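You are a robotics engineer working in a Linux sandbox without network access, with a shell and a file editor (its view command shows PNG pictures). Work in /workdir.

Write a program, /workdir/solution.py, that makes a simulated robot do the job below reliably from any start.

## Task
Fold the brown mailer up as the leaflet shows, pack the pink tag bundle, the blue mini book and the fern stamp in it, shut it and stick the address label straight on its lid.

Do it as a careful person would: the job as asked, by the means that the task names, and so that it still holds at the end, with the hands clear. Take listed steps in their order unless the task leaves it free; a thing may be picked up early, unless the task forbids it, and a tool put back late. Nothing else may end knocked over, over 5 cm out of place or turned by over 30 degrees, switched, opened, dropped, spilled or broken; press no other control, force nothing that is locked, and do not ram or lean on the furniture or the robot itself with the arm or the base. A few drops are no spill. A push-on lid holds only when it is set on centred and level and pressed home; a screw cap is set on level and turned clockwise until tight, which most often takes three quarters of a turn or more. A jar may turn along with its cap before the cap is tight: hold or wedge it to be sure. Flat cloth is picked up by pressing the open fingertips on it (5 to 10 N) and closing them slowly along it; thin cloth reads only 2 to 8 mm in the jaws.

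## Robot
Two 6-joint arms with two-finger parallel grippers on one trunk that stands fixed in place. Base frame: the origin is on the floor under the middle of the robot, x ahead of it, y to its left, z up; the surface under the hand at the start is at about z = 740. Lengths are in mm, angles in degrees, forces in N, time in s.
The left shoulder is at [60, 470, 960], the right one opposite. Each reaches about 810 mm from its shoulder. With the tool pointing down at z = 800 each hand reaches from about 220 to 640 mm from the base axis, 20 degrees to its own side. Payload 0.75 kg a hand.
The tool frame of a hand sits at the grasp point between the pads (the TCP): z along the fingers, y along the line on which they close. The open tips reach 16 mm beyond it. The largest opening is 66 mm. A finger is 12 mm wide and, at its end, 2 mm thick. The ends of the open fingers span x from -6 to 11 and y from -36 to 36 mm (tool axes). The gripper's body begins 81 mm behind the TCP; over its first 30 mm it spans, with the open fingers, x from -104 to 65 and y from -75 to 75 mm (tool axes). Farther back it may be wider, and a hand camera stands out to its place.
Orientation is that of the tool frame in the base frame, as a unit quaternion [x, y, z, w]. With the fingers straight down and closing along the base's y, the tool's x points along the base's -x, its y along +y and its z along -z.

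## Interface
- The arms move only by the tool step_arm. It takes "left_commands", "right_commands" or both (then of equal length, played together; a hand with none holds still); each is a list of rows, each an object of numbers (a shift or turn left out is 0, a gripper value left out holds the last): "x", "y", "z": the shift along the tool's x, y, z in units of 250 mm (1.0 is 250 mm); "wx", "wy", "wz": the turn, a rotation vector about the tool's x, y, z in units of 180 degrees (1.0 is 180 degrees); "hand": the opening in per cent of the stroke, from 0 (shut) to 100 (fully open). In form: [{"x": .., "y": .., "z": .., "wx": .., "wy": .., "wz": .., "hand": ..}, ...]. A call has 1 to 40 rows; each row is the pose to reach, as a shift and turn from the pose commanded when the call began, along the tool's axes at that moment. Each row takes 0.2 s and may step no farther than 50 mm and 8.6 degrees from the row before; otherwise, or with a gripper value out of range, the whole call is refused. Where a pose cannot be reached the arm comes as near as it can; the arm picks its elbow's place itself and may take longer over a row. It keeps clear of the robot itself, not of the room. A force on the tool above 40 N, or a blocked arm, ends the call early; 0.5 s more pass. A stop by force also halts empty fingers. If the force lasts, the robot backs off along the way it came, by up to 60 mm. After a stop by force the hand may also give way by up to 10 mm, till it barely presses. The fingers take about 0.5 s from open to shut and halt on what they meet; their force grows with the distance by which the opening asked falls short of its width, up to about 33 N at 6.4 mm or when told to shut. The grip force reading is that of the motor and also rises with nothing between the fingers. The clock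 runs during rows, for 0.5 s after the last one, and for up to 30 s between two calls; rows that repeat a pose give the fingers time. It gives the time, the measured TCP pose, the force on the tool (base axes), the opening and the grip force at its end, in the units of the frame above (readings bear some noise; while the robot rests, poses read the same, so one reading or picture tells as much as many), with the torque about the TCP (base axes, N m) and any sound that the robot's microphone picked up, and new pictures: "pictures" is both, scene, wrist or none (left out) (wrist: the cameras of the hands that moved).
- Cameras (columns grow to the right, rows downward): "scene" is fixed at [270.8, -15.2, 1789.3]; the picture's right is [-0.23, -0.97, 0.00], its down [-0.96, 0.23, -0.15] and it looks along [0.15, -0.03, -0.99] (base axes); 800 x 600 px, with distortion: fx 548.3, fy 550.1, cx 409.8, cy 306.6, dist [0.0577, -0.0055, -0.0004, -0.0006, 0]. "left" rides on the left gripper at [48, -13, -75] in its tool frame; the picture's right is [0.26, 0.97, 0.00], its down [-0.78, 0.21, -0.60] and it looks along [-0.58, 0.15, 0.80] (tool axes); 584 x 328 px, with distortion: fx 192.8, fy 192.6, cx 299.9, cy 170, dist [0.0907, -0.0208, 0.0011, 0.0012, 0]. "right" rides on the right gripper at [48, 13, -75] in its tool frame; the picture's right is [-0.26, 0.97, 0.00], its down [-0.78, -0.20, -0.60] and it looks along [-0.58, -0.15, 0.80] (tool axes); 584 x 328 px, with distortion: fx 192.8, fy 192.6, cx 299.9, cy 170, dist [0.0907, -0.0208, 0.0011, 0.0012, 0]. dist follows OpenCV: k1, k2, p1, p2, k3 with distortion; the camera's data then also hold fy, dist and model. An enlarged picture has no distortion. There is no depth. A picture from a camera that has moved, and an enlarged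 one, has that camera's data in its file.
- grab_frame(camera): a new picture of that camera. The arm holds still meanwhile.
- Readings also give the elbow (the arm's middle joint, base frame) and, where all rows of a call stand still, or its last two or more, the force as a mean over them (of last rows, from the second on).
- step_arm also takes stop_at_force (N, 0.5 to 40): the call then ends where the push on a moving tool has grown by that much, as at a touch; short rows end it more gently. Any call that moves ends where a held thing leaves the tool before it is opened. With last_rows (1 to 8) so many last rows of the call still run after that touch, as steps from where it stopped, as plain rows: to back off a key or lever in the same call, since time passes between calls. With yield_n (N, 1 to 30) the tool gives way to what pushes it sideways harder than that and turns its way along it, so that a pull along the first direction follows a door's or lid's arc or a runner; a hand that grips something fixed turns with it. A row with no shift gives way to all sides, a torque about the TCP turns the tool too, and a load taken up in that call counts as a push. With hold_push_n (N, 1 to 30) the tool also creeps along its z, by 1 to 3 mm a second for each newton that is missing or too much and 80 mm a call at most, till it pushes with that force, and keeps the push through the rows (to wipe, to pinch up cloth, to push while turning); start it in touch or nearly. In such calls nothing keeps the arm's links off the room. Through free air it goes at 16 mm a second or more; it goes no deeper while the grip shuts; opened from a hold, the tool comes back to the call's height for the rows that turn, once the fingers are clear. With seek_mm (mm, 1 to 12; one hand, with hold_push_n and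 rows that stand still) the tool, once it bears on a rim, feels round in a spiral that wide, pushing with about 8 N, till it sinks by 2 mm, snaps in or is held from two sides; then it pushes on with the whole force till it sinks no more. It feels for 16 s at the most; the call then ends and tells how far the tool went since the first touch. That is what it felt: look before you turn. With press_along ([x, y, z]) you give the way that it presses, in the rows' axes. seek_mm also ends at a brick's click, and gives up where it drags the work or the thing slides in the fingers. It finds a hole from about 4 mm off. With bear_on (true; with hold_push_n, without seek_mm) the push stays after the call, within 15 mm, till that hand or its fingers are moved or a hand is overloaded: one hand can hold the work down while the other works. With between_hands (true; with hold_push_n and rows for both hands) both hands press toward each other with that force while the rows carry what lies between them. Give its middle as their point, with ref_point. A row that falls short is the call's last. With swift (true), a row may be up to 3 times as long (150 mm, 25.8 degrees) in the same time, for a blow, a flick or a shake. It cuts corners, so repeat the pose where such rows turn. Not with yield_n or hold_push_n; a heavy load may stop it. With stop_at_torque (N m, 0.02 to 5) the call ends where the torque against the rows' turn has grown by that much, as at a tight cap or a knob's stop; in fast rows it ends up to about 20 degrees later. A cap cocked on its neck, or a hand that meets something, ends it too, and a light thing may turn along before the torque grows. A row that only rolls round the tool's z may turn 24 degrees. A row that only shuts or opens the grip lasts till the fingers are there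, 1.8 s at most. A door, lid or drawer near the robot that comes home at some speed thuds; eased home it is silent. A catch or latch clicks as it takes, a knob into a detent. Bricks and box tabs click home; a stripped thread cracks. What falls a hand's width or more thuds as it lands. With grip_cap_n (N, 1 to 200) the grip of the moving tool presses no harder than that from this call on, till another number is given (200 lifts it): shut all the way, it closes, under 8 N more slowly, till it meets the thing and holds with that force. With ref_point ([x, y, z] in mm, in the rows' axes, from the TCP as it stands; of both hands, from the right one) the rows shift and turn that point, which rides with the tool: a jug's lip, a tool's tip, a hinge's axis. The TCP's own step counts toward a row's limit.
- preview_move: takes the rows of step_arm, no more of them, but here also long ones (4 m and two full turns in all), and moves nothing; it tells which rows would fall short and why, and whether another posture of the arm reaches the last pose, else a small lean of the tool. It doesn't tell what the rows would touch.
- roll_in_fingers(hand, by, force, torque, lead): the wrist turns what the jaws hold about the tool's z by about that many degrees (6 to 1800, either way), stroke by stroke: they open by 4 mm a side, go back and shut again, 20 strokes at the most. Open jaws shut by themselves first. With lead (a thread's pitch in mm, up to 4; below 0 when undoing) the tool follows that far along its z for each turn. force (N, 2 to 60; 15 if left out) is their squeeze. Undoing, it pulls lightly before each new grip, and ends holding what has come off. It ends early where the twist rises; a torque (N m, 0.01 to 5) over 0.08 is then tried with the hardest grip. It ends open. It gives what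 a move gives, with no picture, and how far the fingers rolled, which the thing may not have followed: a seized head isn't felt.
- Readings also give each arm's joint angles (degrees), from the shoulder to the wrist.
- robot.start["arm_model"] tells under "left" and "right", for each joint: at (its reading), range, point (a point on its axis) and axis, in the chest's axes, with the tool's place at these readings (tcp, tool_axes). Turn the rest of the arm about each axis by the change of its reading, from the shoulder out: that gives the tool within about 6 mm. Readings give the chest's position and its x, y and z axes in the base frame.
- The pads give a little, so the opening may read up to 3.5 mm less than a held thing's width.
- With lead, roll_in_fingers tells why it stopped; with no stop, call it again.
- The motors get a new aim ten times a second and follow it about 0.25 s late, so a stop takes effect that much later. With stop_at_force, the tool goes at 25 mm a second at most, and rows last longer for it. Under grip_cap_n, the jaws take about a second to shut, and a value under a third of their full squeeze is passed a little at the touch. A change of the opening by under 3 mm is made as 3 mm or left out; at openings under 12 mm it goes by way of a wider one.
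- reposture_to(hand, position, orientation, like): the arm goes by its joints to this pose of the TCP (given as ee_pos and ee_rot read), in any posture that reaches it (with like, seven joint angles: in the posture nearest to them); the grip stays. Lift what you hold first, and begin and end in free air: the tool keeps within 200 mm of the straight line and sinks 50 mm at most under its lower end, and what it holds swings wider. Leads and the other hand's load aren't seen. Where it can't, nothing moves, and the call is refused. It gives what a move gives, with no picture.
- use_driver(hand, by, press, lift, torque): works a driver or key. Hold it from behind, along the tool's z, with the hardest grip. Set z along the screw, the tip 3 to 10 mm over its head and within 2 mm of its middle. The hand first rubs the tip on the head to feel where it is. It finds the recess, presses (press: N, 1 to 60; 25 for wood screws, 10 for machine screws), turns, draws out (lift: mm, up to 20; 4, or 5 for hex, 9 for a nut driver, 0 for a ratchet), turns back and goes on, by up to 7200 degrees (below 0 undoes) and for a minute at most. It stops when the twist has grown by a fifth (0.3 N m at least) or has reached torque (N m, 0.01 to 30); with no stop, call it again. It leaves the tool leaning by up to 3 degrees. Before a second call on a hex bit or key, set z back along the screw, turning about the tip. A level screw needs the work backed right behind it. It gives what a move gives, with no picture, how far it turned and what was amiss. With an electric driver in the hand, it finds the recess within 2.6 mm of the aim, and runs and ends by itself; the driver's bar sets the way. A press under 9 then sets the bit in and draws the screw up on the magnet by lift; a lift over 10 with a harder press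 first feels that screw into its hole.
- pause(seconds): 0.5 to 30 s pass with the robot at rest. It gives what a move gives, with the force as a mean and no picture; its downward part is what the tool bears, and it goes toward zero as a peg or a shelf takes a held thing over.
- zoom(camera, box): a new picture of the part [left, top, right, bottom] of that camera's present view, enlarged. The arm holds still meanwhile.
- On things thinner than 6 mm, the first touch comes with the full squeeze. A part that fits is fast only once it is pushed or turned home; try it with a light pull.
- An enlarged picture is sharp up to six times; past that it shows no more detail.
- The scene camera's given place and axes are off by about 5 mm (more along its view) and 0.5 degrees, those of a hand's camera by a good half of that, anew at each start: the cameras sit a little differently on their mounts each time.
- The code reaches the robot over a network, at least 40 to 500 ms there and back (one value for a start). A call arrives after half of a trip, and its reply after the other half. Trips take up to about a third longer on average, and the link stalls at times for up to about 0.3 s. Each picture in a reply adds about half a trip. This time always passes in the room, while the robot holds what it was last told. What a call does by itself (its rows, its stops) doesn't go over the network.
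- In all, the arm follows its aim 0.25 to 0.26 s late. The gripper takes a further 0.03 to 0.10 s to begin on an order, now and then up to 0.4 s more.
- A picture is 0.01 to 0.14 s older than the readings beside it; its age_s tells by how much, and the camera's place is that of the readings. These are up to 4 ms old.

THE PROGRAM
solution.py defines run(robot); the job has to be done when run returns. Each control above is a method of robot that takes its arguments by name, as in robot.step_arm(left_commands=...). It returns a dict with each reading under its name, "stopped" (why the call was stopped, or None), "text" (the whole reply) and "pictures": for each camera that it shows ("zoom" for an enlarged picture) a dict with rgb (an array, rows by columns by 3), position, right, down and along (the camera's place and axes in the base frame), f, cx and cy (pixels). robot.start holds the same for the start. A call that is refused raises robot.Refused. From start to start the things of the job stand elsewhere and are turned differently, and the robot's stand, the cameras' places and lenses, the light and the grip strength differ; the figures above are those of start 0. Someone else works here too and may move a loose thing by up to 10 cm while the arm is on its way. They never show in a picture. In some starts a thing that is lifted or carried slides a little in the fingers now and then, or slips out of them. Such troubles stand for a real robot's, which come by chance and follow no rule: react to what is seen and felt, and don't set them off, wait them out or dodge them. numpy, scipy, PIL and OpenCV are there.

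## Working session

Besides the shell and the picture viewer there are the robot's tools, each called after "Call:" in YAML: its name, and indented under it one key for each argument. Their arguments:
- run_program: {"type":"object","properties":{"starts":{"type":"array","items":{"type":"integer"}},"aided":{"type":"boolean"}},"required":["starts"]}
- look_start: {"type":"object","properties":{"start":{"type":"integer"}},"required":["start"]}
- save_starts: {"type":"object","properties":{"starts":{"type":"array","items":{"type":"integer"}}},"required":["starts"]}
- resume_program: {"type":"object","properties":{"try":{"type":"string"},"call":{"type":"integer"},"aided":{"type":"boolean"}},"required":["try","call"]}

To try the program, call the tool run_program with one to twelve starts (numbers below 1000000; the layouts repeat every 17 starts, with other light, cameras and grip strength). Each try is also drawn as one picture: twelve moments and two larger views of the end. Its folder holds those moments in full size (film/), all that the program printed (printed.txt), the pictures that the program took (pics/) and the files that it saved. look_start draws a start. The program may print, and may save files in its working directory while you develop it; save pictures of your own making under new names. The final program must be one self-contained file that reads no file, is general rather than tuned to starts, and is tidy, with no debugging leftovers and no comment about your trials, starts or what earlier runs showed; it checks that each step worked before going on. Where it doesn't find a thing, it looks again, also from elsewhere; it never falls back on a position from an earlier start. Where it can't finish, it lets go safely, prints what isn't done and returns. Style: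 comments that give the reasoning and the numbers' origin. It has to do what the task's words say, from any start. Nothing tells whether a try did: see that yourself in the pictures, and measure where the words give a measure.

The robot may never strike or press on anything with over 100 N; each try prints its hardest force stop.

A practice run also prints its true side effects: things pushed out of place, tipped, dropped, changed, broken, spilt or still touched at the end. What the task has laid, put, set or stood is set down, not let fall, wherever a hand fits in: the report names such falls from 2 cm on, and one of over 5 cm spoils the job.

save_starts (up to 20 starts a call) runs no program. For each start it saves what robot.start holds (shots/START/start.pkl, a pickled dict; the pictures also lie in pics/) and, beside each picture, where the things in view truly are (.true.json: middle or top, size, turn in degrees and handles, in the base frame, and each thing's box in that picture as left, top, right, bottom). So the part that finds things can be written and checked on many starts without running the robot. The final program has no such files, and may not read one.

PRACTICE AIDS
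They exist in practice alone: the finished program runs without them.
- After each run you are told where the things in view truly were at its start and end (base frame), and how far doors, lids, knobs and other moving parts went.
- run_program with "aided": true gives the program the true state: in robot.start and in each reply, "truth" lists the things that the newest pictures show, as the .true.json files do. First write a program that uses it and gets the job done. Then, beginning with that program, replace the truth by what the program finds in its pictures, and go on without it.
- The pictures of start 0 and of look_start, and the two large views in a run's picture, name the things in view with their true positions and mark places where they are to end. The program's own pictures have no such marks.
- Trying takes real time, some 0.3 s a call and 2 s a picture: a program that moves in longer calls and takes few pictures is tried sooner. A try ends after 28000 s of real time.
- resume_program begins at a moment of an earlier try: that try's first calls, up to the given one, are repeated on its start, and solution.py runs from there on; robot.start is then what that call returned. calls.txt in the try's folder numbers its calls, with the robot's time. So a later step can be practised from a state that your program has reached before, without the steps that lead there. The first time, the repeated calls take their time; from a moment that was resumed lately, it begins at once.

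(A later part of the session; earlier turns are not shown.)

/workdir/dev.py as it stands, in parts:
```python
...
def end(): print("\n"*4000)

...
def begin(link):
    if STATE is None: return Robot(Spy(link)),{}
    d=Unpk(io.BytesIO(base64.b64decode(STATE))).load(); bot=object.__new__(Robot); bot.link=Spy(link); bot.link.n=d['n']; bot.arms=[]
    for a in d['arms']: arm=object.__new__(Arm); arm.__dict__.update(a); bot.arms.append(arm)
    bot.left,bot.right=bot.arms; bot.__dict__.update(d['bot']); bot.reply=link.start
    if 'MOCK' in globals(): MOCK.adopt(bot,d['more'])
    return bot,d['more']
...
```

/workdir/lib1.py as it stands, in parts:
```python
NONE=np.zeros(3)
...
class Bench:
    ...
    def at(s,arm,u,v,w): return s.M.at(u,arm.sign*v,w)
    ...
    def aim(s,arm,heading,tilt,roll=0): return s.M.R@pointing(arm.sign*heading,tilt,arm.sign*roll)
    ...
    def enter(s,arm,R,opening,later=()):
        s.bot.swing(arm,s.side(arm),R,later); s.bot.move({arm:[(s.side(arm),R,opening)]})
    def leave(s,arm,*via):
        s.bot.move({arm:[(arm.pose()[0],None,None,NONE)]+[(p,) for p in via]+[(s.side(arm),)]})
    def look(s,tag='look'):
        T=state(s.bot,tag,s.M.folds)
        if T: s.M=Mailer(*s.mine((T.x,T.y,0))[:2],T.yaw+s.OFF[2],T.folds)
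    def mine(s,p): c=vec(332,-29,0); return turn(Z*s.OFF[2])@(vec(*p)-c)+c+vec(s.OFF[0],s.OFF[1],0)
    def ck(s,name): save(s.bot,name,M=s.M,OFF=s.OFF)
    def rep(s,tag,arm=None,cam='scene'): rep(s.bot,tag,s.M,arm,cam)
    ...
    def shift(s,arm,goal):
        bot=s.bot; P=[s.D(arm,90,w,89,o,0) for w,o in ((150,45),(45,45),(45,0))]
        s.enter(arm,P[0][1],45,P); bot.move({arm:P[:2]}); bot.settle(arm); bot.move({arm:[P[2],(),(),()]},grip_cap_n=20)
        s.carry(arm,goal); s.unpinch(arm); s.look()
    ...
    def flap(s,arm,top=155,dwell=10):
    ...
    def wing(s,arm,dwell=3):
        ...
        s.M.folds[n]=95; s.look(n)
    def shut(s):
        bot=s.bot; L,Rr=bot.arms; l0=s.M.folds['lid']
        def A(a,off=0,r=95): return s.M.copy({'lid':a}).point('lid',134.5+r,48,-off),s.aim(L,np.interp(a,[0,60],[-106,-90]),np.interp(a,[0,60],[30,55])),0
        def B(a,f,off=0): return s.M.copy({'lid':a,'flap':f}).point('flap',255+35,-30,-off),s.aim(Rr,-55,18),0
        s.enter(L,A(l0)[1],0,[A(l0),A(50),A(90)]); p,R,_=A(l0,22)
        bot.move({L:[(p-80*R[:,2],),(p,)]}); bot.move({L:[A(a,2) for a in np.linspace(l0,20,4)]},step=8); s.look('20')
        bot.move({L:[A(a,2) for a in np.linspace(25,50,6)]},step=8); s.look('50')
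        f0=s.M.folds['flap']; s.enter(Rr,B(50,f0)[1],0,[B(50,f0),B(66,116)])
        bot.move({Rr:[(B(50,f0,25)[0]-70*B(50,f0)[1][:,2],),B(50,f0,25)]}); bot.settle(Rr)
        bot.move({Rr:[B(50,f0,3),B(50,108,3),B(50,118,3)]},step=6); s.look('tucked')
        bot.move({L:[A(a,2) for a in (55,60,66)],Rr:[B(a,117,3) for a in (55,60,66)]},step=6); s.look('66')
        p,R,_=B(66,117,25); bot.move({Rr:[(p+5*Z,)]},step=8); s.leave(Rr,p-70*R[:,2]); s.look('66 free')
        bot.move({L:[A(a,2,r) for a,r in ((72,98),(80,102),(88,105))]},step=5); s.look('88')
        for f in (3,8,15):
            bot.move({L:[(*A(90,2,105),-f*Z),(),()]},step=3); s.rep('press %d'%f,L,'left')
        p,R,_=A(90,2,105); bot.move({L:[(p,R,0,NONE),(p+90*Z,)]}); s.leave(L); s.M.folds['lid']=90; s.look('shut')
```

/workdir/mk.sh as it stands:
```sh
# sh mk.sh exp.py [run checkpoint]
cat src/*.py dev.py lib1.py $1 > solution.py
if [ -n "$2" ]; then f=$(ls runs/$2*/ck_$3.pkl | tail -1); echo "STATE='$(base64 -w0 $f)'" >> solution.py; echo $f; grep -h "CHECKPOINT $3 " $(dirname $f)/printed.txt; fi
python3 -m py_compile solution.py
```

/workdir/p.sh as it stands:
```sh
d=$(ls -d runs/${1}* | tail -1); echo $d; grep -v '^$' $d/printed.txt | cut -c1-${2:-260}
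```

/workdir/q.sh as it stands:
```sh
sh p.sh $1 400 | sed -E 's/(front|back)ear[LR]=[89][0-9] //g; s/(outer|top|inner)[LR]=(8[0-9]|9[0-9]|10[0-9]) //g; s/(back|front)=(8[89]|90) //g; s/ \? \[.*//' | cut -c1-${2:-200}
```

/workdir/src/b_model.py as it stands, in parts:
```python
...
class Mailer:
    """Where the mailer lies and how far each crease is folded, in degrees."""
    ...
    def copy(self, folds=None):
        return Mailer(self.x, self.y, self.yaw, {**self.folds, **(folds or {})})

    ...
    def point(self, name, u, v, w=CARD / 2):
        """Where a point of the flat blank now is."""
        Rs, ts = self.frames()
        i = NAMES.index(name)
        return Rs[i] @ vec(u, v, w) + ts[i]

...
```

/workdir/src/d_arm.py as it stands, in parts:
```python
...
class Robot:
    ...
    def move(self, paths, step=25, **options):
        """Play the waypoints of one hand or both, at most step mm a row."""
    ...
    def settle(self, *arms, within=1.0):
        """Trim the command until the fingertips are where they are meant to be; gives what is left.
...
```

```bash
cd /workdir
python3 - <<'E'
s=open('lib1.py').read()
i=s.index("    def shut(s):")
s=s[:i]+'''    def steady(s,arm):
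        bot=s.bot; R=s.aim(arm,-90,58,180); p=s.at(arm,-22,94.5,77)
        s.enter(arm,R,60,[(p,R)]); bot.move({arm:[(s.at(arm,-22,125,130),),(p+8*Z,)]}); bot.settle(arm)
        bot.move({arm:[(p,),(None,None,None,-10*Z),()]},step=4); s.rep('steady',arm,arm.side)
    def unsteady(s,arm): s.leave(arm,s.at(arm,-22,125,130))
    def shut(s,arm):
        bot=s.bot; l0=s.M.folds['lid']; sg=arm.sign
        def back(a,r): return s.M.copy({'lid':a}).point('lid',255-r,25*sg,0)
        def A(a,r,tilt,gap=0):
            R=s.aim(arm,0,tilt,-90); y=R[:,1]*np.sign(R[:,1]@s.M.R[:,0]); return back(a,r)+(gap-33)*y,R,100
        def B(a,f,r=40):
            p,q=back(a,r),s.M.copy({'lid':a,'flap':f}).point('flap',255+r,25*sg,0); d=s.M.R.T@(p-q)
            return (p+q)/2,s.aim(arm,0,np.degrees(np.arctan2(d[0],d[2])),-90),np.linalg.norm(d)/.66
        p,R,_=A(l0,14,80,10); s.enter(arm,R,100,[(p+50*Z,R),A(45,30,80),B(66,117),A(90,25,85)])
        bot.move({arm:[(s.at(arm,0,200,235),),(p+45*Z,)]}); bot.settle(arm); bot.move({arm:[(p,)]},step=8); s.look('behind')
        bot.move({arm:[A(a,r,80) for a,r in ((l0,14),(5,15),(15,16),(25,20))]},step=8); s.look('25')
        bot.move({arm:[A(a,r,80) for a,r in ((35,27),(45,35),(50,40))]},step=8); bot.settle(arm); s.look('50')
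        bot.move({arm:[B(50,f) for f in (95,106,117)]+[()]},step=4); s.look('tucked')
        bot.move({arm:[B(a,117) for a in (55,60,66)]},step=5); s.look('66')
        bot.move({arm:[(*A(66,40,72)[:2],85),A(67,38,85)]},step=5); s.look('66 free')
        bot.move({arm:[A(a,r,85) for a,r in ((72,35),(80,30),(88,25))]},step=5); s.look('88')
        for f in (3,8,15):
            bot.move({arm:[(*A(90,25,85),-f*Z),(),()]},step=3); s.rep('press %d'%f,arm,arm.side)
        p,R,_=A(90,25,85); bot.move({arm:[(p,R,None,NONE),(p+100*Z,)]}); s.leave(arm); s.M.folds['lid']=90; s.look('shut')
'''
open('lib1.py','w').write(s)
E
cat > e26.py <<'E'
def run(link):
    bot,S=begin(link); L,Rr=bot.left,bot.right; bot.clicks=0
    try:
        s=Bench(bot,S['M'],S['OFF']); s.leave(L)
        s.shift(L,Mailer(365,0,0)); s.steady(Rr); s.look()
        s.flap(L); s.ck('flap'); s.wing(L); s.unsteady(Rr); s.look(); s.steady(L); s.look(); s.wing(Rr); s.ck('wings'); s.shut(Rr); s.unsteady(L); s.look(); s.ck('shut')
    except Exception as e: print('FAILED',traceback.format_exc()[-500:])
    end()
E
sh mk.sh e26.py 043 packed && python3 mock.py 16 | grep -v '@332' | grep -v '^$' | cut -c1-220 | tail -12
```

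```text
runs/043_start16/ck_packed.pkl
CHECKPOINT packed call 759
MOCK call 877 right limit [ 62.  33.  76. 175. -65. -22.]
MOCK call 881 right limit [ 63.  36.  80. 174. -60. -20.]
FAILED        ~~~~~~~^^^^^
  File "solution.py", line 794, in leave
    s.bot.move({arm:[(arm.pose()[0],None,None,NONE)]+[(p,) for p in via]+[(s.side(arm),)]})
    ~~~~~~~~~~^^^^^^^^^^^^^^^^^^^^^^^^^^^^^^^^^^^^^^^^^^^^^^^^^^^^^^^^^^^^^^^^^^^^^^^^^^^^^
  File "solution.py", line 438, in move
    rows = self.plan(paths, step)
  File "solution.py", line 431, in plan
    raise Failed('the %s hand cannot reach %s' % (arm.side, np.round(goal[arm][0])))
Failed: the right hand cannot reach [ 355. -250.  930.]
start 16 t 144 calls 128
```

```bash
cd /workdir && ls && cat lib1.py && cat e26.py && cat mk.sh
```

```text
__pycache__
dev.py
e1.py
e10.py
e11.py
e12.py
e13.py
e14.py
e15.py
e16.py
e17.py
e18.py
e19.py
e2.py
e20.py
e21.py
e22.py
e23.py
e24.py
e25.py
e26.py
e3.py
e4.py
e5.py
e6.py
e7.py
e8.py
e9.py
exp_lib.py
fitarm.py
g.py
k.py
kin0.py
lib0.py
lib1.py
mk.sh
mock.py
p.sh
pics
q.sh
runs
shots
solution.py
src
start0
t1.py
t2.py
t3.py
t4.py
t5.py
util.py
view

NONE=np.zeros(3)
def jaw(point,R,opening=100):
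    return point+R[:,1]*np.sign(R[2,1])*opening*0.33
def natural(arm,p,tilt=62):
    d=p-arm.points[1]; return pointing(np.degrees(np.arctan2(d[1],d[0])),tilt)
class Bench:
    def __init__(s,bot,M,OFF): s.bot,s.M,s.OFF=bot,M,OFF; bot.M=M
    def at(s,arm,u,v,w): return s.M.at(u,arm.sign*v,w)
    def along(s,arm,u,v,w): return s.M.R@vec(u,arm.sign*v,w)
    def aim(s,arm,heading,tilt,roll=0): return s.M.R@pointing(arm.sign*heading,tilt,arm.sign*roll)
    def side(s,arm): return s.at(arm,-10,250,190)
    def enter(s,arm,R,opening,later=()):
        s.bot.swing(arm,s.side(arm),R,later); s.bot.move({arm:[(s.side(arm),R,opening)]})
    def leave(s,arm,*via):
        s.bot.move({arm:[(arm.pose()[0],None,None,NONE)]+[(p,) for p in via]+[(s.side(arm),)]})
    def look(s,tag='look'):
        T=state(s.bot,tag,s.M.folds)
        if T: s.M=Mailer(*s.mine((T.x,T.y,0))[:2],T.yaw+s.OFF[2],T.folds)
    def mine(s,p): c=vec(332,-29,0); return turn(Z*s.OFF[2])@(vec(*p)-c)+c+vec(s.OFF[0],s.OFF[1],0)
    def ck(s,name): save(s.bot,name,M=s.M,OFF=s.OFF)
    def rep(s,tag,arm=None,cam='scene'): rep(s.bot,tag,s.M,arm,cam)
    def press(s,spots,force):
        bot=s.bot
        for arm,(p,R) in spots.items(): s.enter(arm,R,0,[(p,R)])
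        low={arm:p+6*abs(R[2,0])*Z for arm,(p,R) in spots.items()}
        bot.move({arm:[(p+100*Z,),(p+8*Z,)] for arm,p in low.items()}); bot.settle(*spots)
        bot.move({arm:[(p-Z,),(None,None,None,-force*Z)] for arm,p in low.items()},step=4)
    def hold(s,arm,u,v,R=None,force=14):
        p=s.at(arm,u,v,CARD); s.press({arm:(p,natural(arm,p) if R is None else R)},force)
    def unhold(s,arm): s.leave(arm,arm.pose()[0]+100*Z)
    def drag(s,goal,spot=(98,116),orient=None):
        bot=s.bot
        for _ in range(4):
            M=s.M
            if max(abs(M.x-goal.x),abs(M.y-goal.y),3*abs(M.yaw-goal.yaw))<6: return
            pts={a:s.at(a,*spot,CARD) for a in bot.arms}
            s.press({a:(p,s.aim(a,*orient) if orient else natural(a,p)) for a,p in pts.items()},4)
            loc={a:M.local(a.pose()[0]) for a in bot.arms}; h={a:a.pose(a.aim)[0][2]-TABLE for a in bot.arms}
            mid=lambda t:Mailer(M.x+t*(goal.x-M.x),M.y+t*(goal.y-M.y),M.yaw+t*(goal.yaw-M.yaw))
            tgt={a:goal.at(*loc[a][:2],h[a]) for a in bot.arms}
            f={a:2.0*unit(tgt[a]-M.at(*loc[a][:2],h[a]))-4*Z for a in bot.arms}
            bot.move({a:[(mid(t).at(*loc[a][:2],h[a]),None,None,f[a]) for t in (.02,.25,.5,.75,1)]+[()] for a in bot.arms},step=6)
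            for k in range(4):
                err={a:(tgt[a]-a.pose()[0])*vec(1,1,0) for a in bot.arms}; print('  drag err',*err.values())
                if max(map(np.linalg.norm,err.values()))<3: break
                bot.move({a:[(a.pose(a.aim)[0]+err[a],),()] for a in bot.arms},step=4)
            bot.move({a:[(a.pose()[0],None,None,NONE),(a.pose()[0]+100*Z,),(s.side(a),)] for a in bot.arms})
            s.M=goal.copy(M.folds); s.look()
    def hook(s,arm,edge,d,rad,orient,top,spot,hold_orient,push=4.5,then=None):
        bot=s.bot; other=bot.arms[arm.sign>0]; err=lambda a=arm:a.pose()[0]-a.pose(a.aim)[0]; d0=d
        for attempt in range(6):
            R=s.aim(arm,*orient); d=s.along(arm,*d0,0); e=s.at(arm,*edge,0)-5*d; J=lambda p:jaw(p,R)
            s.hold(other,*spot,hold_orient and s.aim(other,*hold_orient),force=7); h=other.pose(other.aim)[0]
            s.enter(arm,R,100,[(J(e),R)])
            bot.move({arm:[(J(e+90*Z),),(J(e+8*Z),)]}); bot.settle(arm)
            bot.move({arm:[(J(e),None,None,-5*Z),()]},step=3); e0=err()
            bot.move({other:[(None,None,None,-3*d-7*Z),(h-6*d,),(None,None,None,-(2+push)*d-9*Z),(),(None,None,None,-push*d-14*Z),()],arm:[(),(),(None,None,None,push*d-5*Z)]},step=1.5); e1=err()
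            c=e+rad*d; out=lambda a:-d*cosd(a)+Z*sind(a)
            bot.move({arm:[(None,None,None,push*d+f*Z) for f in (-3,-2,-2,-2,-1,-1,0,1)]+[(J(c+.5*Z+(rad-.8)*out(a)),None,None,-push*out(a)) for a in range(3,top+1,3)]+[()],
                      other:[()]*8+[(None,None,None,-push*cosd(a)*d-14*Z) for a in range(3,top+1,3)]})
            ok=-err()@out(top)<12
            print('  hook',e0@s.M.R,e1@s.M.R,err()@s.M.R,err(other)@s.M.R); s.rep('hooked')
            if ok and then: return then(R)
            bot.move({arm:[(arm.pose()[0],None,None,NONE),(J(e-10*d+(rad*sind(top)+5)*Z),),(J(e-10*d+100*Z),)],other:[(other.pose()[0],None,None,-10*Z)]},step=12)
            s.leave(arm); s.unhold(other); s.look()
            if ok: return
        raise Failed('hook')
    def front(s,arm,other):
        bot=s.bot
        s.hook(arm,(-134,28),(1,0),72.5,(0,83,-90),48,(38,22),(-90,55,-90))
        s.hold(other,40,60,s.aim(other,-90,55,-90))
        R=s.aim(arm,0,80,-90); d=s.along(arm,1,0,0)
        def P(a,r,off=0): return s.at(arm,-61.5-r*cosd(a)-off*sind(a),45,1.5+r*sind(a)-off*cosd(a))
        def Fo(a,r): return (1.5*(0.45*a+7)/r)*s.along(arm,sind(a),0,cosd(a))
        up=-R[:,2]
        bot.move({arm:[(jaw(P(19,80)+70*Z,R),R),(jaw(P(19,80)-12*up,R),)]})
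        bot.move({arm:[(jaw(P(19,72)-12*up,R),None,None,d)]+[(jaw(P(a,72)-(12+(a-18)/8)*up,R),None,None,Fo(a,72)+d*max(0,1-a/90)) for a in range(24,85,6)]},step=6); s.rep('84',arm)
        bot.move({arm:[(jaw(P(a,55,2.5),R),None,None,Fo(a,55)) for a in list(range(95,141,9))+[144]]},step=10); s.rep('144',arm)
        bot.settle(arm); bot.link.pause(seconds=12); s.rep('dwell',arm)
        bot.move({arm:[(jaw(P(a,55,2.5),R),None,None,NONE) for a in range(135,69,-13)]},step=10)
        s.leave(arm,jaw(P(70,55,2.5),R)+70*Z); s.unhold(other); s.M.folds['front']=86; s.look('front up')
    def back(s,arm,other,lid=-30,top=159):
        bot=s.bot; n='wing '+'RL'[arm.sign>0]
        s.hook(arm,(200,145.2),(0,-1),63.5,(-90,68,-90),30,(200,20),None)
        s.hold(other,-15,45,s.aim(other,-90,66))
        def grip(wall,lid,wing,opening=0,r=38):
            Rs,ts=s.M.copy({'back':wall,'lid':lid,n:wing}).frames(); i=NAMES.index(n)
            R=Rs[i]@pointing(-90*arm.sign,0,-90*arm.sign)
            return Rs[i]@vec(200,arm.sign*(81.7+r),1.5+0.33*opening-1.5*(opening>0))+ts[i],R,opening
        R=s.aim(arm,-90,42,-90); s.enter(arm,R,100,[grip(0,0,40),grip(70,0,0),grip(top,lid,0)]); J=lambda u,v,w:jaw(s.at(arm,u,v,w),R)
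        bot.move({arm:[(J(200,160,70),),(J(200,155,8),)]}); bot.settle(arm)
        bot.move({arm:[(J(200,150,3.5),),(J(200,120,3.5),)]},step=5); s.rep('under',arm)
        bot.move({arm:[grip(0,0,38,100),grip(8,4,36,100),grip(16,8,30,100)]},step=8); s.rep('lifted',arm)
        bot.move({arm:[grip(16,8,30,o) for o in (80,60,40,25,12,0,0,0,0)]}); s.rep('gripped %.1f'%arm.width,arm)
        bot.move({arm:[grip(a,8-(a-16)/4,30-(a-16)*0.6) for a in range(20,77,8)]},step=12); s.rep('76',arm)
        s.unhold(other); s.hold(other,-30,205,s.aim(other,-90,72,-90),force=6)
        def push(a): return (1.5*(0.45*a+7)/73)*s.along(arm,-sind(a),0,cosd(a))-1.0*Z
        def G(a): k=(a-76)/(top-76); return grip(a,-7+(lid+7)*k,-6-4*k)
        bot.move({arm:[(*G(a),push(a)) for a in np.linspace(83,125,7)]},step=12); s.rep('125',arm)
        s.unhold(other); s.rep('free',arm)
        bot.move({arm:[(*G(a),push(a)) for a in np.linspace(130,top,5)]},step=12); s.rep('top',arm)
        bot.settle(arm); bot.link.pause(seconds=12); s.rep('dwell',arm); state(bot,'dwell',dict(back=top,lid=lid))
        bot.move({arm:[(*G(a),NONE) for a in np.linspace(top-10,104,5)]},step=12); s.rep('86',arm)
        p,R,_=G(104); bot.move({arm:[(p,R,100),(),()]}); s.leave(arm,p-60*R[:,2])
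        s.M.folds['back']=86; s.look('back up')
    def refront(s,arm,other,top=147):
        bot=s.bot
        s.hold(other,40,60,s.aim(other,-90,55,-90))
        R=s.aim(arm,0,80,-90)
        def P(a,r,off=0): return s.at(arm,-61.5-r*cosd(a)-off*sind(a),45,1.5+r*sind(a)-off*cosd(a))
        def Fo(a,r): return (1.5*(0.45*a+7)/r)*s.along(arm,sind(a),0,cosd(a))
        s.enter(arm,R,100,[(jaw(P(75,55,2.5),R),R)])
        bot.move({arm:[(jaw(P(75,55,2.5),R)+70*Z,),(jaw(P(75,55,2.5),R),)]})
        bot.move({arm:[(jaw(P(a,55,2.5),R),None,None,Fo(a,55)) for a in np.linspace(90,top,8)]},step=10)
        bot.settle(arm); bot.link.pause(seconds=12); s.rep('dwell',arm)
        bot.move({arm:[(jaw(P(a,55,2.5),R),None,None,NONE) for a in range(135,79,-11)]},step=10)
        s.leave(arm,jaw(P(80,55,2.5),R)+70*Z); s.unhold(other); s.M.folds['front']=86; s.look('front up')
    def ear_pose(s,arm,wall,a,lean,t,opening=0,h=42,r=43):
        n=wall+' ear '+'RL'[arm.sign>0]; e=1 if wall=='back' else -1; i=NAMES.index(n); sg=arm.sign
        Rs,ts=s.M.copy({n:a,wall:lean}).frames()
        z=vec(-e*sind(t),-sg*cosd(t),0); x=vec(-e*cosd(t),sg*sind(t),0)
        return Rs[i]@vec(e*(61.5+h),sg*(89.7+r),1.5)+ts[i],Rs[i]@np.column_stack([x,np.cross(z,x),z]),opening
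    def ear(s,arm,wall,dwell=12,keep=False):
        bot=s.bot; n=wall+' ear '+'RL'[arm.sign>0]; t,top,h=(53,144,45) if wall=='back' else (80,142,42); w0=s.M.folds[wall]
        a0=s.M.folds[n]+8; P=lambda a,o=0,w=None:s.ear_pose(arm,wall,a,w or w0+(85-w0)*np.clip((a-a0)/40,0,1),t,o,h)
        p,R,_=P(a0); s.enter(arm,R,55,[P(a) for a in (a0,100,top)])
        bot.move({arm:[(p-60*R[:,2]+60*Z,),(p-60*R[:,2],),(p-30*R[:,2],),(p,)]}); bot.settle(arm); s.rep('straddle',arm,arm.side)
        bot.move({arm:[P(a0,o) for o in (50,30,15,0,0,0)]}); s.rep('grip %.1f'%arm.width,arm,arm.side)
        bot.move({arm:[P(a) for a in np.linspace(a0+10,top,int((top-a0)/10))]},step=12); bot.settle(arm); s.rep(n,arm,arm.side)
        bot.link.pause(seconds=dwell); state(bot,'dwell',{**s.M.folds,n:top})
        bot.move({arm:[P(a) for a in np.linspace(top-10,90,6)]+[P(90,0,90)]},step=12); bot.settle(arm); bot.link.pause(seconds=5); s.rep('stood',arm,arm.side)
        s.M.folds[n]=88; s.M.folds[wall]=87
        if keep: bot.move({arm:[(None,None,None,-6*Z),()]})
        else: s.drop(arm)
        s.look(n)
    def drop(s,arm):
        p,R=arm.pose(arm.aim); s.bot.move({arm:[(p,R,40,NONE),(),()]}); s.leave(arm,p-60*R[:,2],p-60*R[:,2]+60*Z)
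    def back_ear(s,arm,top=125):
        bot=s.bot; n='back ear '+'RL'[arm.sign>0]; a0=s.M.folds[n]
        def P(a,off=4,back=0):
            hd,t,h=[np.interp(a,[0,60,90,140],v) for v in ([-105,-85,-80,-76],[38,38,37,35],[32,32,31,25])]
            R=s.aim(arm,hd,t); return s.M.copy({n:a}).point(n,61.5+h,arm.sign*(89.7+48),-off)-back*R[:,2],R
        def F(a): return 0.57*(0.45*a+7)/48*unit(P(a+1)[0]-P(a)[0])
        p,R=P(a0,16); s.enter(arm,R,0,[P(a) for a in (a0,60,top)])
        bot.move({arm:[(P(a0,16,70)[0]+40*Z,),P(a0,16,40),(p,)]}); bot.settle(arm); s.rep('behind',arm,arm.side)
        for part in ((0,30,45,60),(75,90,105,top)):
            bot.move({arm:[(*P(a),None,F(a)) for a in part]},step=8); s.rep('%d'%part[-1],arm,arm.side)
        bot.move({arm:[(*P(a),None,NONE) for a in np.linspace(top,50,6)]+[P(50,8,40)]},step=12)
        s.leave(arm); s.M.folds[n]=60; s.look(n)
    def strip(s,arm,other,hook=True):
        bot=s.bot; k='RL'[arm.sign>0]; spot=(0,62); ho=(-90,84,180)
        def J(v,w,t): R=s.aim(arm,-90,t,-90); return jaw(s.at(arm,-33,v,w),R),R
        d=s.along(arm,0,-1,0)
        s.enter(arm,J(255,4,55)[1],100,[J(255,4,55),J(110,100,60)])
        bot.move({arm:[J(258,70,55),J(252,9,55) if hook else J(235,25,55)]}); bot.settle(arm)
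        def G(outer,top,inner,opening=0,r=38):
            Rs,ts=s.M.copy({'outer '+k:outer,'top '+k:top,'inner '+k:inner}).frames(); i=NAMES.index('inner '+k)
            return Rs[i]@vec(-33,arm.sign*(173.1+r),1.5+0.33*opening-1.5*(opening>0))+ts[i],Rs[i]@pointing(-90*arm.sign,0,-90*arm.sign),opening
        bot.move({arm:[J(*p) for p in [(248,4,55),(228,5,55)]*hook+[(212,18,55)]]+[G(2,8,45,100)]},step=8); s.rep('under',arm,arm.side)
        bot.move({arm:[G(2,8,45,o) for o in (80,60,40,25,12,0,0,0,0)]}); s.rep('gripped %.1f'%arm.width,arm,arm.side)
        for part in ([(15,8,40),(30,8,33),(45,8,26)],[(60,8,19),(75,8,12),(91,8,5)]):
            bot.move({arm:[G(*f) for f in part]},step=10); s.rep('raised',arm,arm.side)
        bot.link.pause(seconds=6)
        bot.move({arm:[G(*f) for f in [(75,8,10),(55,8,15)]]},step=12)
        p,R,_=G(55,8,15); bot.move({arm:[(p,R,50),(),()]}); bot.move({arm:[(p-55*R[:,2],),(s.at(arm,-33,250,130),)]}); s.look('curled'); s.ck('raised')
        s.roll(arm,other)
    def D(s,arm,v,w,tilt,o,finger=1):
        R=s.aim(arm,-90,tilt,90); y=R[:,1]*np.sign(R[:,1]@s.along(arm,0,-1,0))
        return s.at(arm,-10,v,w)+finger*y*o*.33,R,o
    def path2b(s,arm):
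        D=lambda *a:s.D(arm,*a); U=lambda v,w,t,o=100:D(v,w,t,o,-1)
        return [U(200,170,85,60),U(200,70,82,60),U(165,70,80,60),U(125,88,76,80),U(100,98,72),U(82,100,68),U(65,98,65),U(42,88,62),D(96,45,64,100),D(96,30,72,92)]
    def roll(s,arm,other):
        bot=s.bot; k='RL'[arm.sign>0]; D=lambda *a:s.D(arm,*a); P=s.path2b(arm)
        s.leave(arm); s.enter(arm,P[0][1],60,P); bot.move({arm:P[:2]}); bot.move({arm:P[2:]},step=8); s.rep('2b',arm,arm.side)
        s.unhold(other); s.look(); s.ck('rolled'+k)
        bot.clicks=0
        for attempt in range(4):
            bot.move({arm:[D(96,29,82,67),D(96,22,89,50)]},step=6); bot.settle(arm); s.rep('2c %.1f'%arm.width,arm,arm.side)
            bot.move({arm:[D(90,20,89-5*(attempt>0),0),(),(),(),(),()]},step=6,grip_cap_n=15 if attempt<2 else 30); s.rep('pinch %.1f'%arm.width,arm,arm.side)
            if arm.width<10.2 and not bot.clicks:
                p,R,_=D(90,20,89,0)
                for dz,f in ((0,8),(2,14),(4,20)):
                    bot.move({arm:[(p-dz*Z,R,0,-f*Z),(),()]},step=3,grip_cap_n=10); s.rep('down %.1f'%arm.width,arm,arm.side)
                    if bot.clicks: break
            if bot.clicks: break
            bot.move({arm:[(None,None,None,NONE),D(96,30,80,80),(),()]}); s.look('open')
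        else: raise Failed('tabs')
        s.M.folds.update({'outer '+k:90,'top '+k:80,'inner '+k:100})
    def carry(s,arm,goal):
        bot=s.bot; p,R=arm.pose(); p0,R0=s.M.local(p),s.M.R.T@R
        bot.move({arm:[(p,R,0,-2*Z),(),()]},grip_cap_n=20)
        bot.move({arm:[(goal.at(*p0),goal.R@R0,0,-2*Z),(),()]},step=8); s.rep('carried',arm)
        s.M=goal.copy(s.M.folds)
    def unpinch(s,arm):
        bot=s.bot; p,R=arm.pose(); bot.move({arm:[(p,R,0,NONE),()]}); bot.move({arm:[(p,R,45),(),()]},grip_cap_n=200); s.leave(arm,p+90*Z)
    def shift(s,arm,goal):
        bot=s.bot; P=[s.D(arm,90,w,89,o,0) for w,o in ((150,45),(45,45),(45,0))]
        s.enter(arm,P[0][1],45,P); bot.move({arm:P[:2]}); bot.settle(arm); bot.move({arm:[P[2],(),(),()]},grip_cap_n=20)
        s.carry(arm,goal); s.unpinch(arm); s.look()
    def pack(s,arm,t,level):
        bot=s.bot; c=s.mine(t['centre']); size=t['size']; long=t['yaw']+s.OFF[2]+(90 if size[1]>size[0] else 0); width=min(size[:2])
        def H(knob): return pointing(knob+180,82,180)
        put=H(s.M.yaw+180); top=CARD+level
        way=[(s.M.at(4,200,190),put),(s.M.at(4,0,130),put),(s.M.at(4,0,top+5),put)]
        g=vec(c[0],c[1],TABLE+5); best=None
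        for knob in (long,long+180):
            for q in arm.postures(g+150*Z,H(knob)):
                r=min(arm.room(q,[(g,H(knob)),(g+150*Z,H(knob))]+way),25)-abs(q[3])/20
                if best is None or r>best[0]: best=r,q,H(knob)
        r,q,R=best; print('room',r,q); bot.repose(arm,q)
        bot.move({arm:[(g+150*Z,R,100),(g+30*Z,)]}); bot.settle(arm); bot.move({arm:[(g,)]},step=8); bot.settle(arm); s.rep('at item',arm,arm.side)
        bot.move({arm:[(g,R,0),(),(),(),()]},grip_cap_n=8); s.rep('gripped %.1f'%arm.width,arm,arm.side)
        bot.move({arm:[(g+150*Z,)]+way[:2]},step=20); bot.settle(arm); s.rep('over %.1f'%arm.width,arm,arm.side)
        bot.move({arm:[(way[2][0]+8*Z,)]},step=12); bot.settle(arm); bot.move({arm:[way[2],(None,None,None,-2*Z),()]},step=4); s.rep('down',arm,arm.side)
        bot.move({arm:[(None,None,min(100,(width+10)/.66),NONE),(),()]},grip_cap_n=200); bot.move({arm:way[1::-1]})
        u=thing(bot.link.grab_frame(camera='scene'),t['name']); print('  packed',u and (s.M.local(s.mine(u['centre'])),u['yaw'],u['tilt']))
    def flap(s,arm,top=155,dwell=10):
        bot=s.bot; i=NAMES.index('flap'); l0=s.M.folds['lid']; sg=arm.sign
        def G(a,o=0,back=0,t=15):
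            Rs,ts=s.M.copy({'flap':a}).frames(); z=vec(-sind(t),-sg*cosd(t),0); y=Z*G.flip
            return Rs[i]@(vec(255+45,sg*62,1.5)-back*z)+ts[i],Rs[i]@axes(z,y),o
        a0=s.M.folds['flap']; best=None
        for G.flip in (1,-1):
            P=[G(a0,60,90)]+[G(a) for a in (a0,50,100,top)]
            for q in arm.postures(*P[0][:2]):
                r=min(arm.room(q,P),25)-abs(q[3])/100+(q[4]>0)
                if best is None or r>best[0]: best=r,q,G.flip
        r,q,G.flip=best; print('room',r,q); bot.repose(arm,q)
        bot.move({arm:[G(a0,60,90),G(a0,60,30),G(a0,60)]}); bot.settle(arm); bot.move({arm:[G(a0,o) for o in (40,20,0,0,0)]}); s.rep('flap gripped %.1f'%arm.width,arm,arm.side)
        bot.move({arm:[G(a) for a in np.linspace(a0+10,top,15)]},step=12); bot.settle(arm); bot.link.pause(seconds=dwell); s.look('flap bent')
        bot.move({arm:[G(a) for a in np.linspace(top-10,95,6)]},step=12); bot.move({arm:[G(95,40),(),()]}); bot.move({arm:[G(95,40,90)]})
        s.M.folds['flap']=94; s.look('flap')
    def wing(s,arm,dwell=3):
        bot=s.bot; n='wing '+'RL'[arm.sign>0]; i=NAMES.index('lid'); Rs,ts=s.M.frames(); sg=arm.sign
        R=Rs[i]@axes(vec(-sind(25),-sg*cosd(25),0),Z*sg)
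        if R[2,0]>0: R=R@turn(180*Z)
        def P(a,r,o=100,out=0): return Rs[i]@vec(200,sg*(81.7+r*cosd(a)+out),1.5+r*sind(a)-.33*o)+ts[i],R,o
        path=[P(a,np.interp(a,[0,90,140],[52,52,45])) for a in range(-15,141,15)]
        s.enter(arm,R,100,path); bot.move({arm:[P(-15,52,out=70),path[0]]}); bot.settle(arm)
        bot.move({arm:path[:5]},step=10); s.look('45'); bot.move({arm:path[5:]},step=10); s.look('135')
        shut=Rs[i]@vec(200,sg*42,4.5)+ts[i]
        bot.move({arm:[(shut,R,30),(shut,R,0),(),()]},step=6,grip_cap_n=6); bot.link.pause(seconds=dwell); s.rep('pinched %.1f'%arm.width,arm,arm.side)
        bot.move({arm:[(shut,R,30),()]},grip_cap_n=200); bot.move({arm:[P(135,48),P(110,50),P(90,52),P(90,52,out=70)]},step=12); s.leave(arm)
        s.M.folds[n]=95; s.look(n)
    def steady(s,arm):
        bot=s.bot; R=s.aim(arm,-90,58,180); p=s.at(arm,-22,94.5,77)
        s.enter(arm,R,60,[(p,R)]); bot.move({arm:[(s.at(arm,-22,125,130),),(p+8*Z,)]}); bot.settle(arm)
        bot.move({arm:[(p,),(None,None,None,-10*Z),()]},step=4); s.rep('steady',arm,arm.side)
    def unsteady(s,arm): s.leave(arm,s.at(arm,-22,125,130))
    def shut(s,arm):
        bot=s.bot; l0=s.M.folds['lid']; sg=arm.sign
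        def back(a,r): return s.M.copy({'lid':a}).point('lid',255-r,25*sg,0)
        def A(a,r,tilt,gap=0):
            R=s.aim(arm,0,tilt,-90); y=R[:,1]*np.sign(R[:,1]@s.M.R[:,0]); return back(a,r)+(gap-33)*y,R,100
        def B(a,f,r=40):
            p,q=back(a,r),s.M.copy({'lid':a,'flap':f}).point('flap',255+r,25*sg,0); d=s.M.R.T@(p-q)
            return (p+q)/2,s.aim(arm,0,np.degrees(np.arctan2(d[0],d[2])),-90),np.linalg.norm(d)/.66
        p,R,_=A(l0,14,80,10); s.enter(arm,R,100,[(p+50*Z,R),A(45,30,80),B(66,117),A(90,25,85)])
        bot.move({arm:[(s.at(arm,0,200,235),),(p+45*Z,)]}); bot.settle(arm); bot.move({arm:[(p,)]},step=8); s.look('behind')
        bot.move({arm:[A(a,r,80) for a,r in ((l0,14),(5,15),(15,16),(25,20))]},step=8); s.look('25')
        bot.move({arm:[A(a,r,80) for a,r in ((35,27),(45,35),(50,40))]},step=8); bot.settle(arm); s.look('50')
        bot.move({arm:[B(50,f) for f in (95,106,117)]+[()]},step=4); s.look('tucked')
        bot.move({arm:[B(a,117) for a in (55,60,66)]},step=5); s.look('66')
        bot.move({arm:[(*A(66,40,72)[:2],85),A(67,38,85)]},step=5); s.look('66 free')
        bot.move({arm:[A(a,r,85) for a,r in ((72,35),(80,30),(88,25))]},step=5); s.look('88')
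        for f in (3,8,15):
            bot.move({arm:[(*A(90,25,85),-f*Z),(),()]},step=3); s.rep('press %d'%f,arm,arm.side)
        p,R,_=A(90,25,85); bot.move({arm:[(p,R,None,NONE),(p+100*Z,)]}); s.leave(arm); s.M.folds['lid']=90; s.look('shut')
def run(link):
    bot,S=begin(link); L,Rr=bot.left,bot.right; bot.clicks=0
    try:
        s=Bench(bot,S['M'],S['OFF']); s.leave(L)
        s.shift(L,Mailer(365,0,0)); s.steady(Rr); s.look()
        s.flap(L); s.ck('flap'); s.wing(L); s.unsteady(Rr); s.look(); s.steady(L); s.look(); s.wing(Rr); s.ck('wings'); s.shut(Rr); s.unsteady(L); s.look(); s.ck('shut')
    except Exception as e: print('FAILED',traceback.format_exc()[-500:])
    end()
# sh mk.sh exp.py [run checkpoint]
cat src/*.py dev.py lib1.py $1 > solution.py
if [ -n "$2" ]; then f=$(ls runs/$2*/ck_$3.pkl | tail -1); echo "STATE='$(base64 -w0 $f)'" >> solution.py; echo $f; grep -h "CHECKPOINT $3 " $(dirname $f)/printed.txt; fi
python3 -m py_compile solution.py
```

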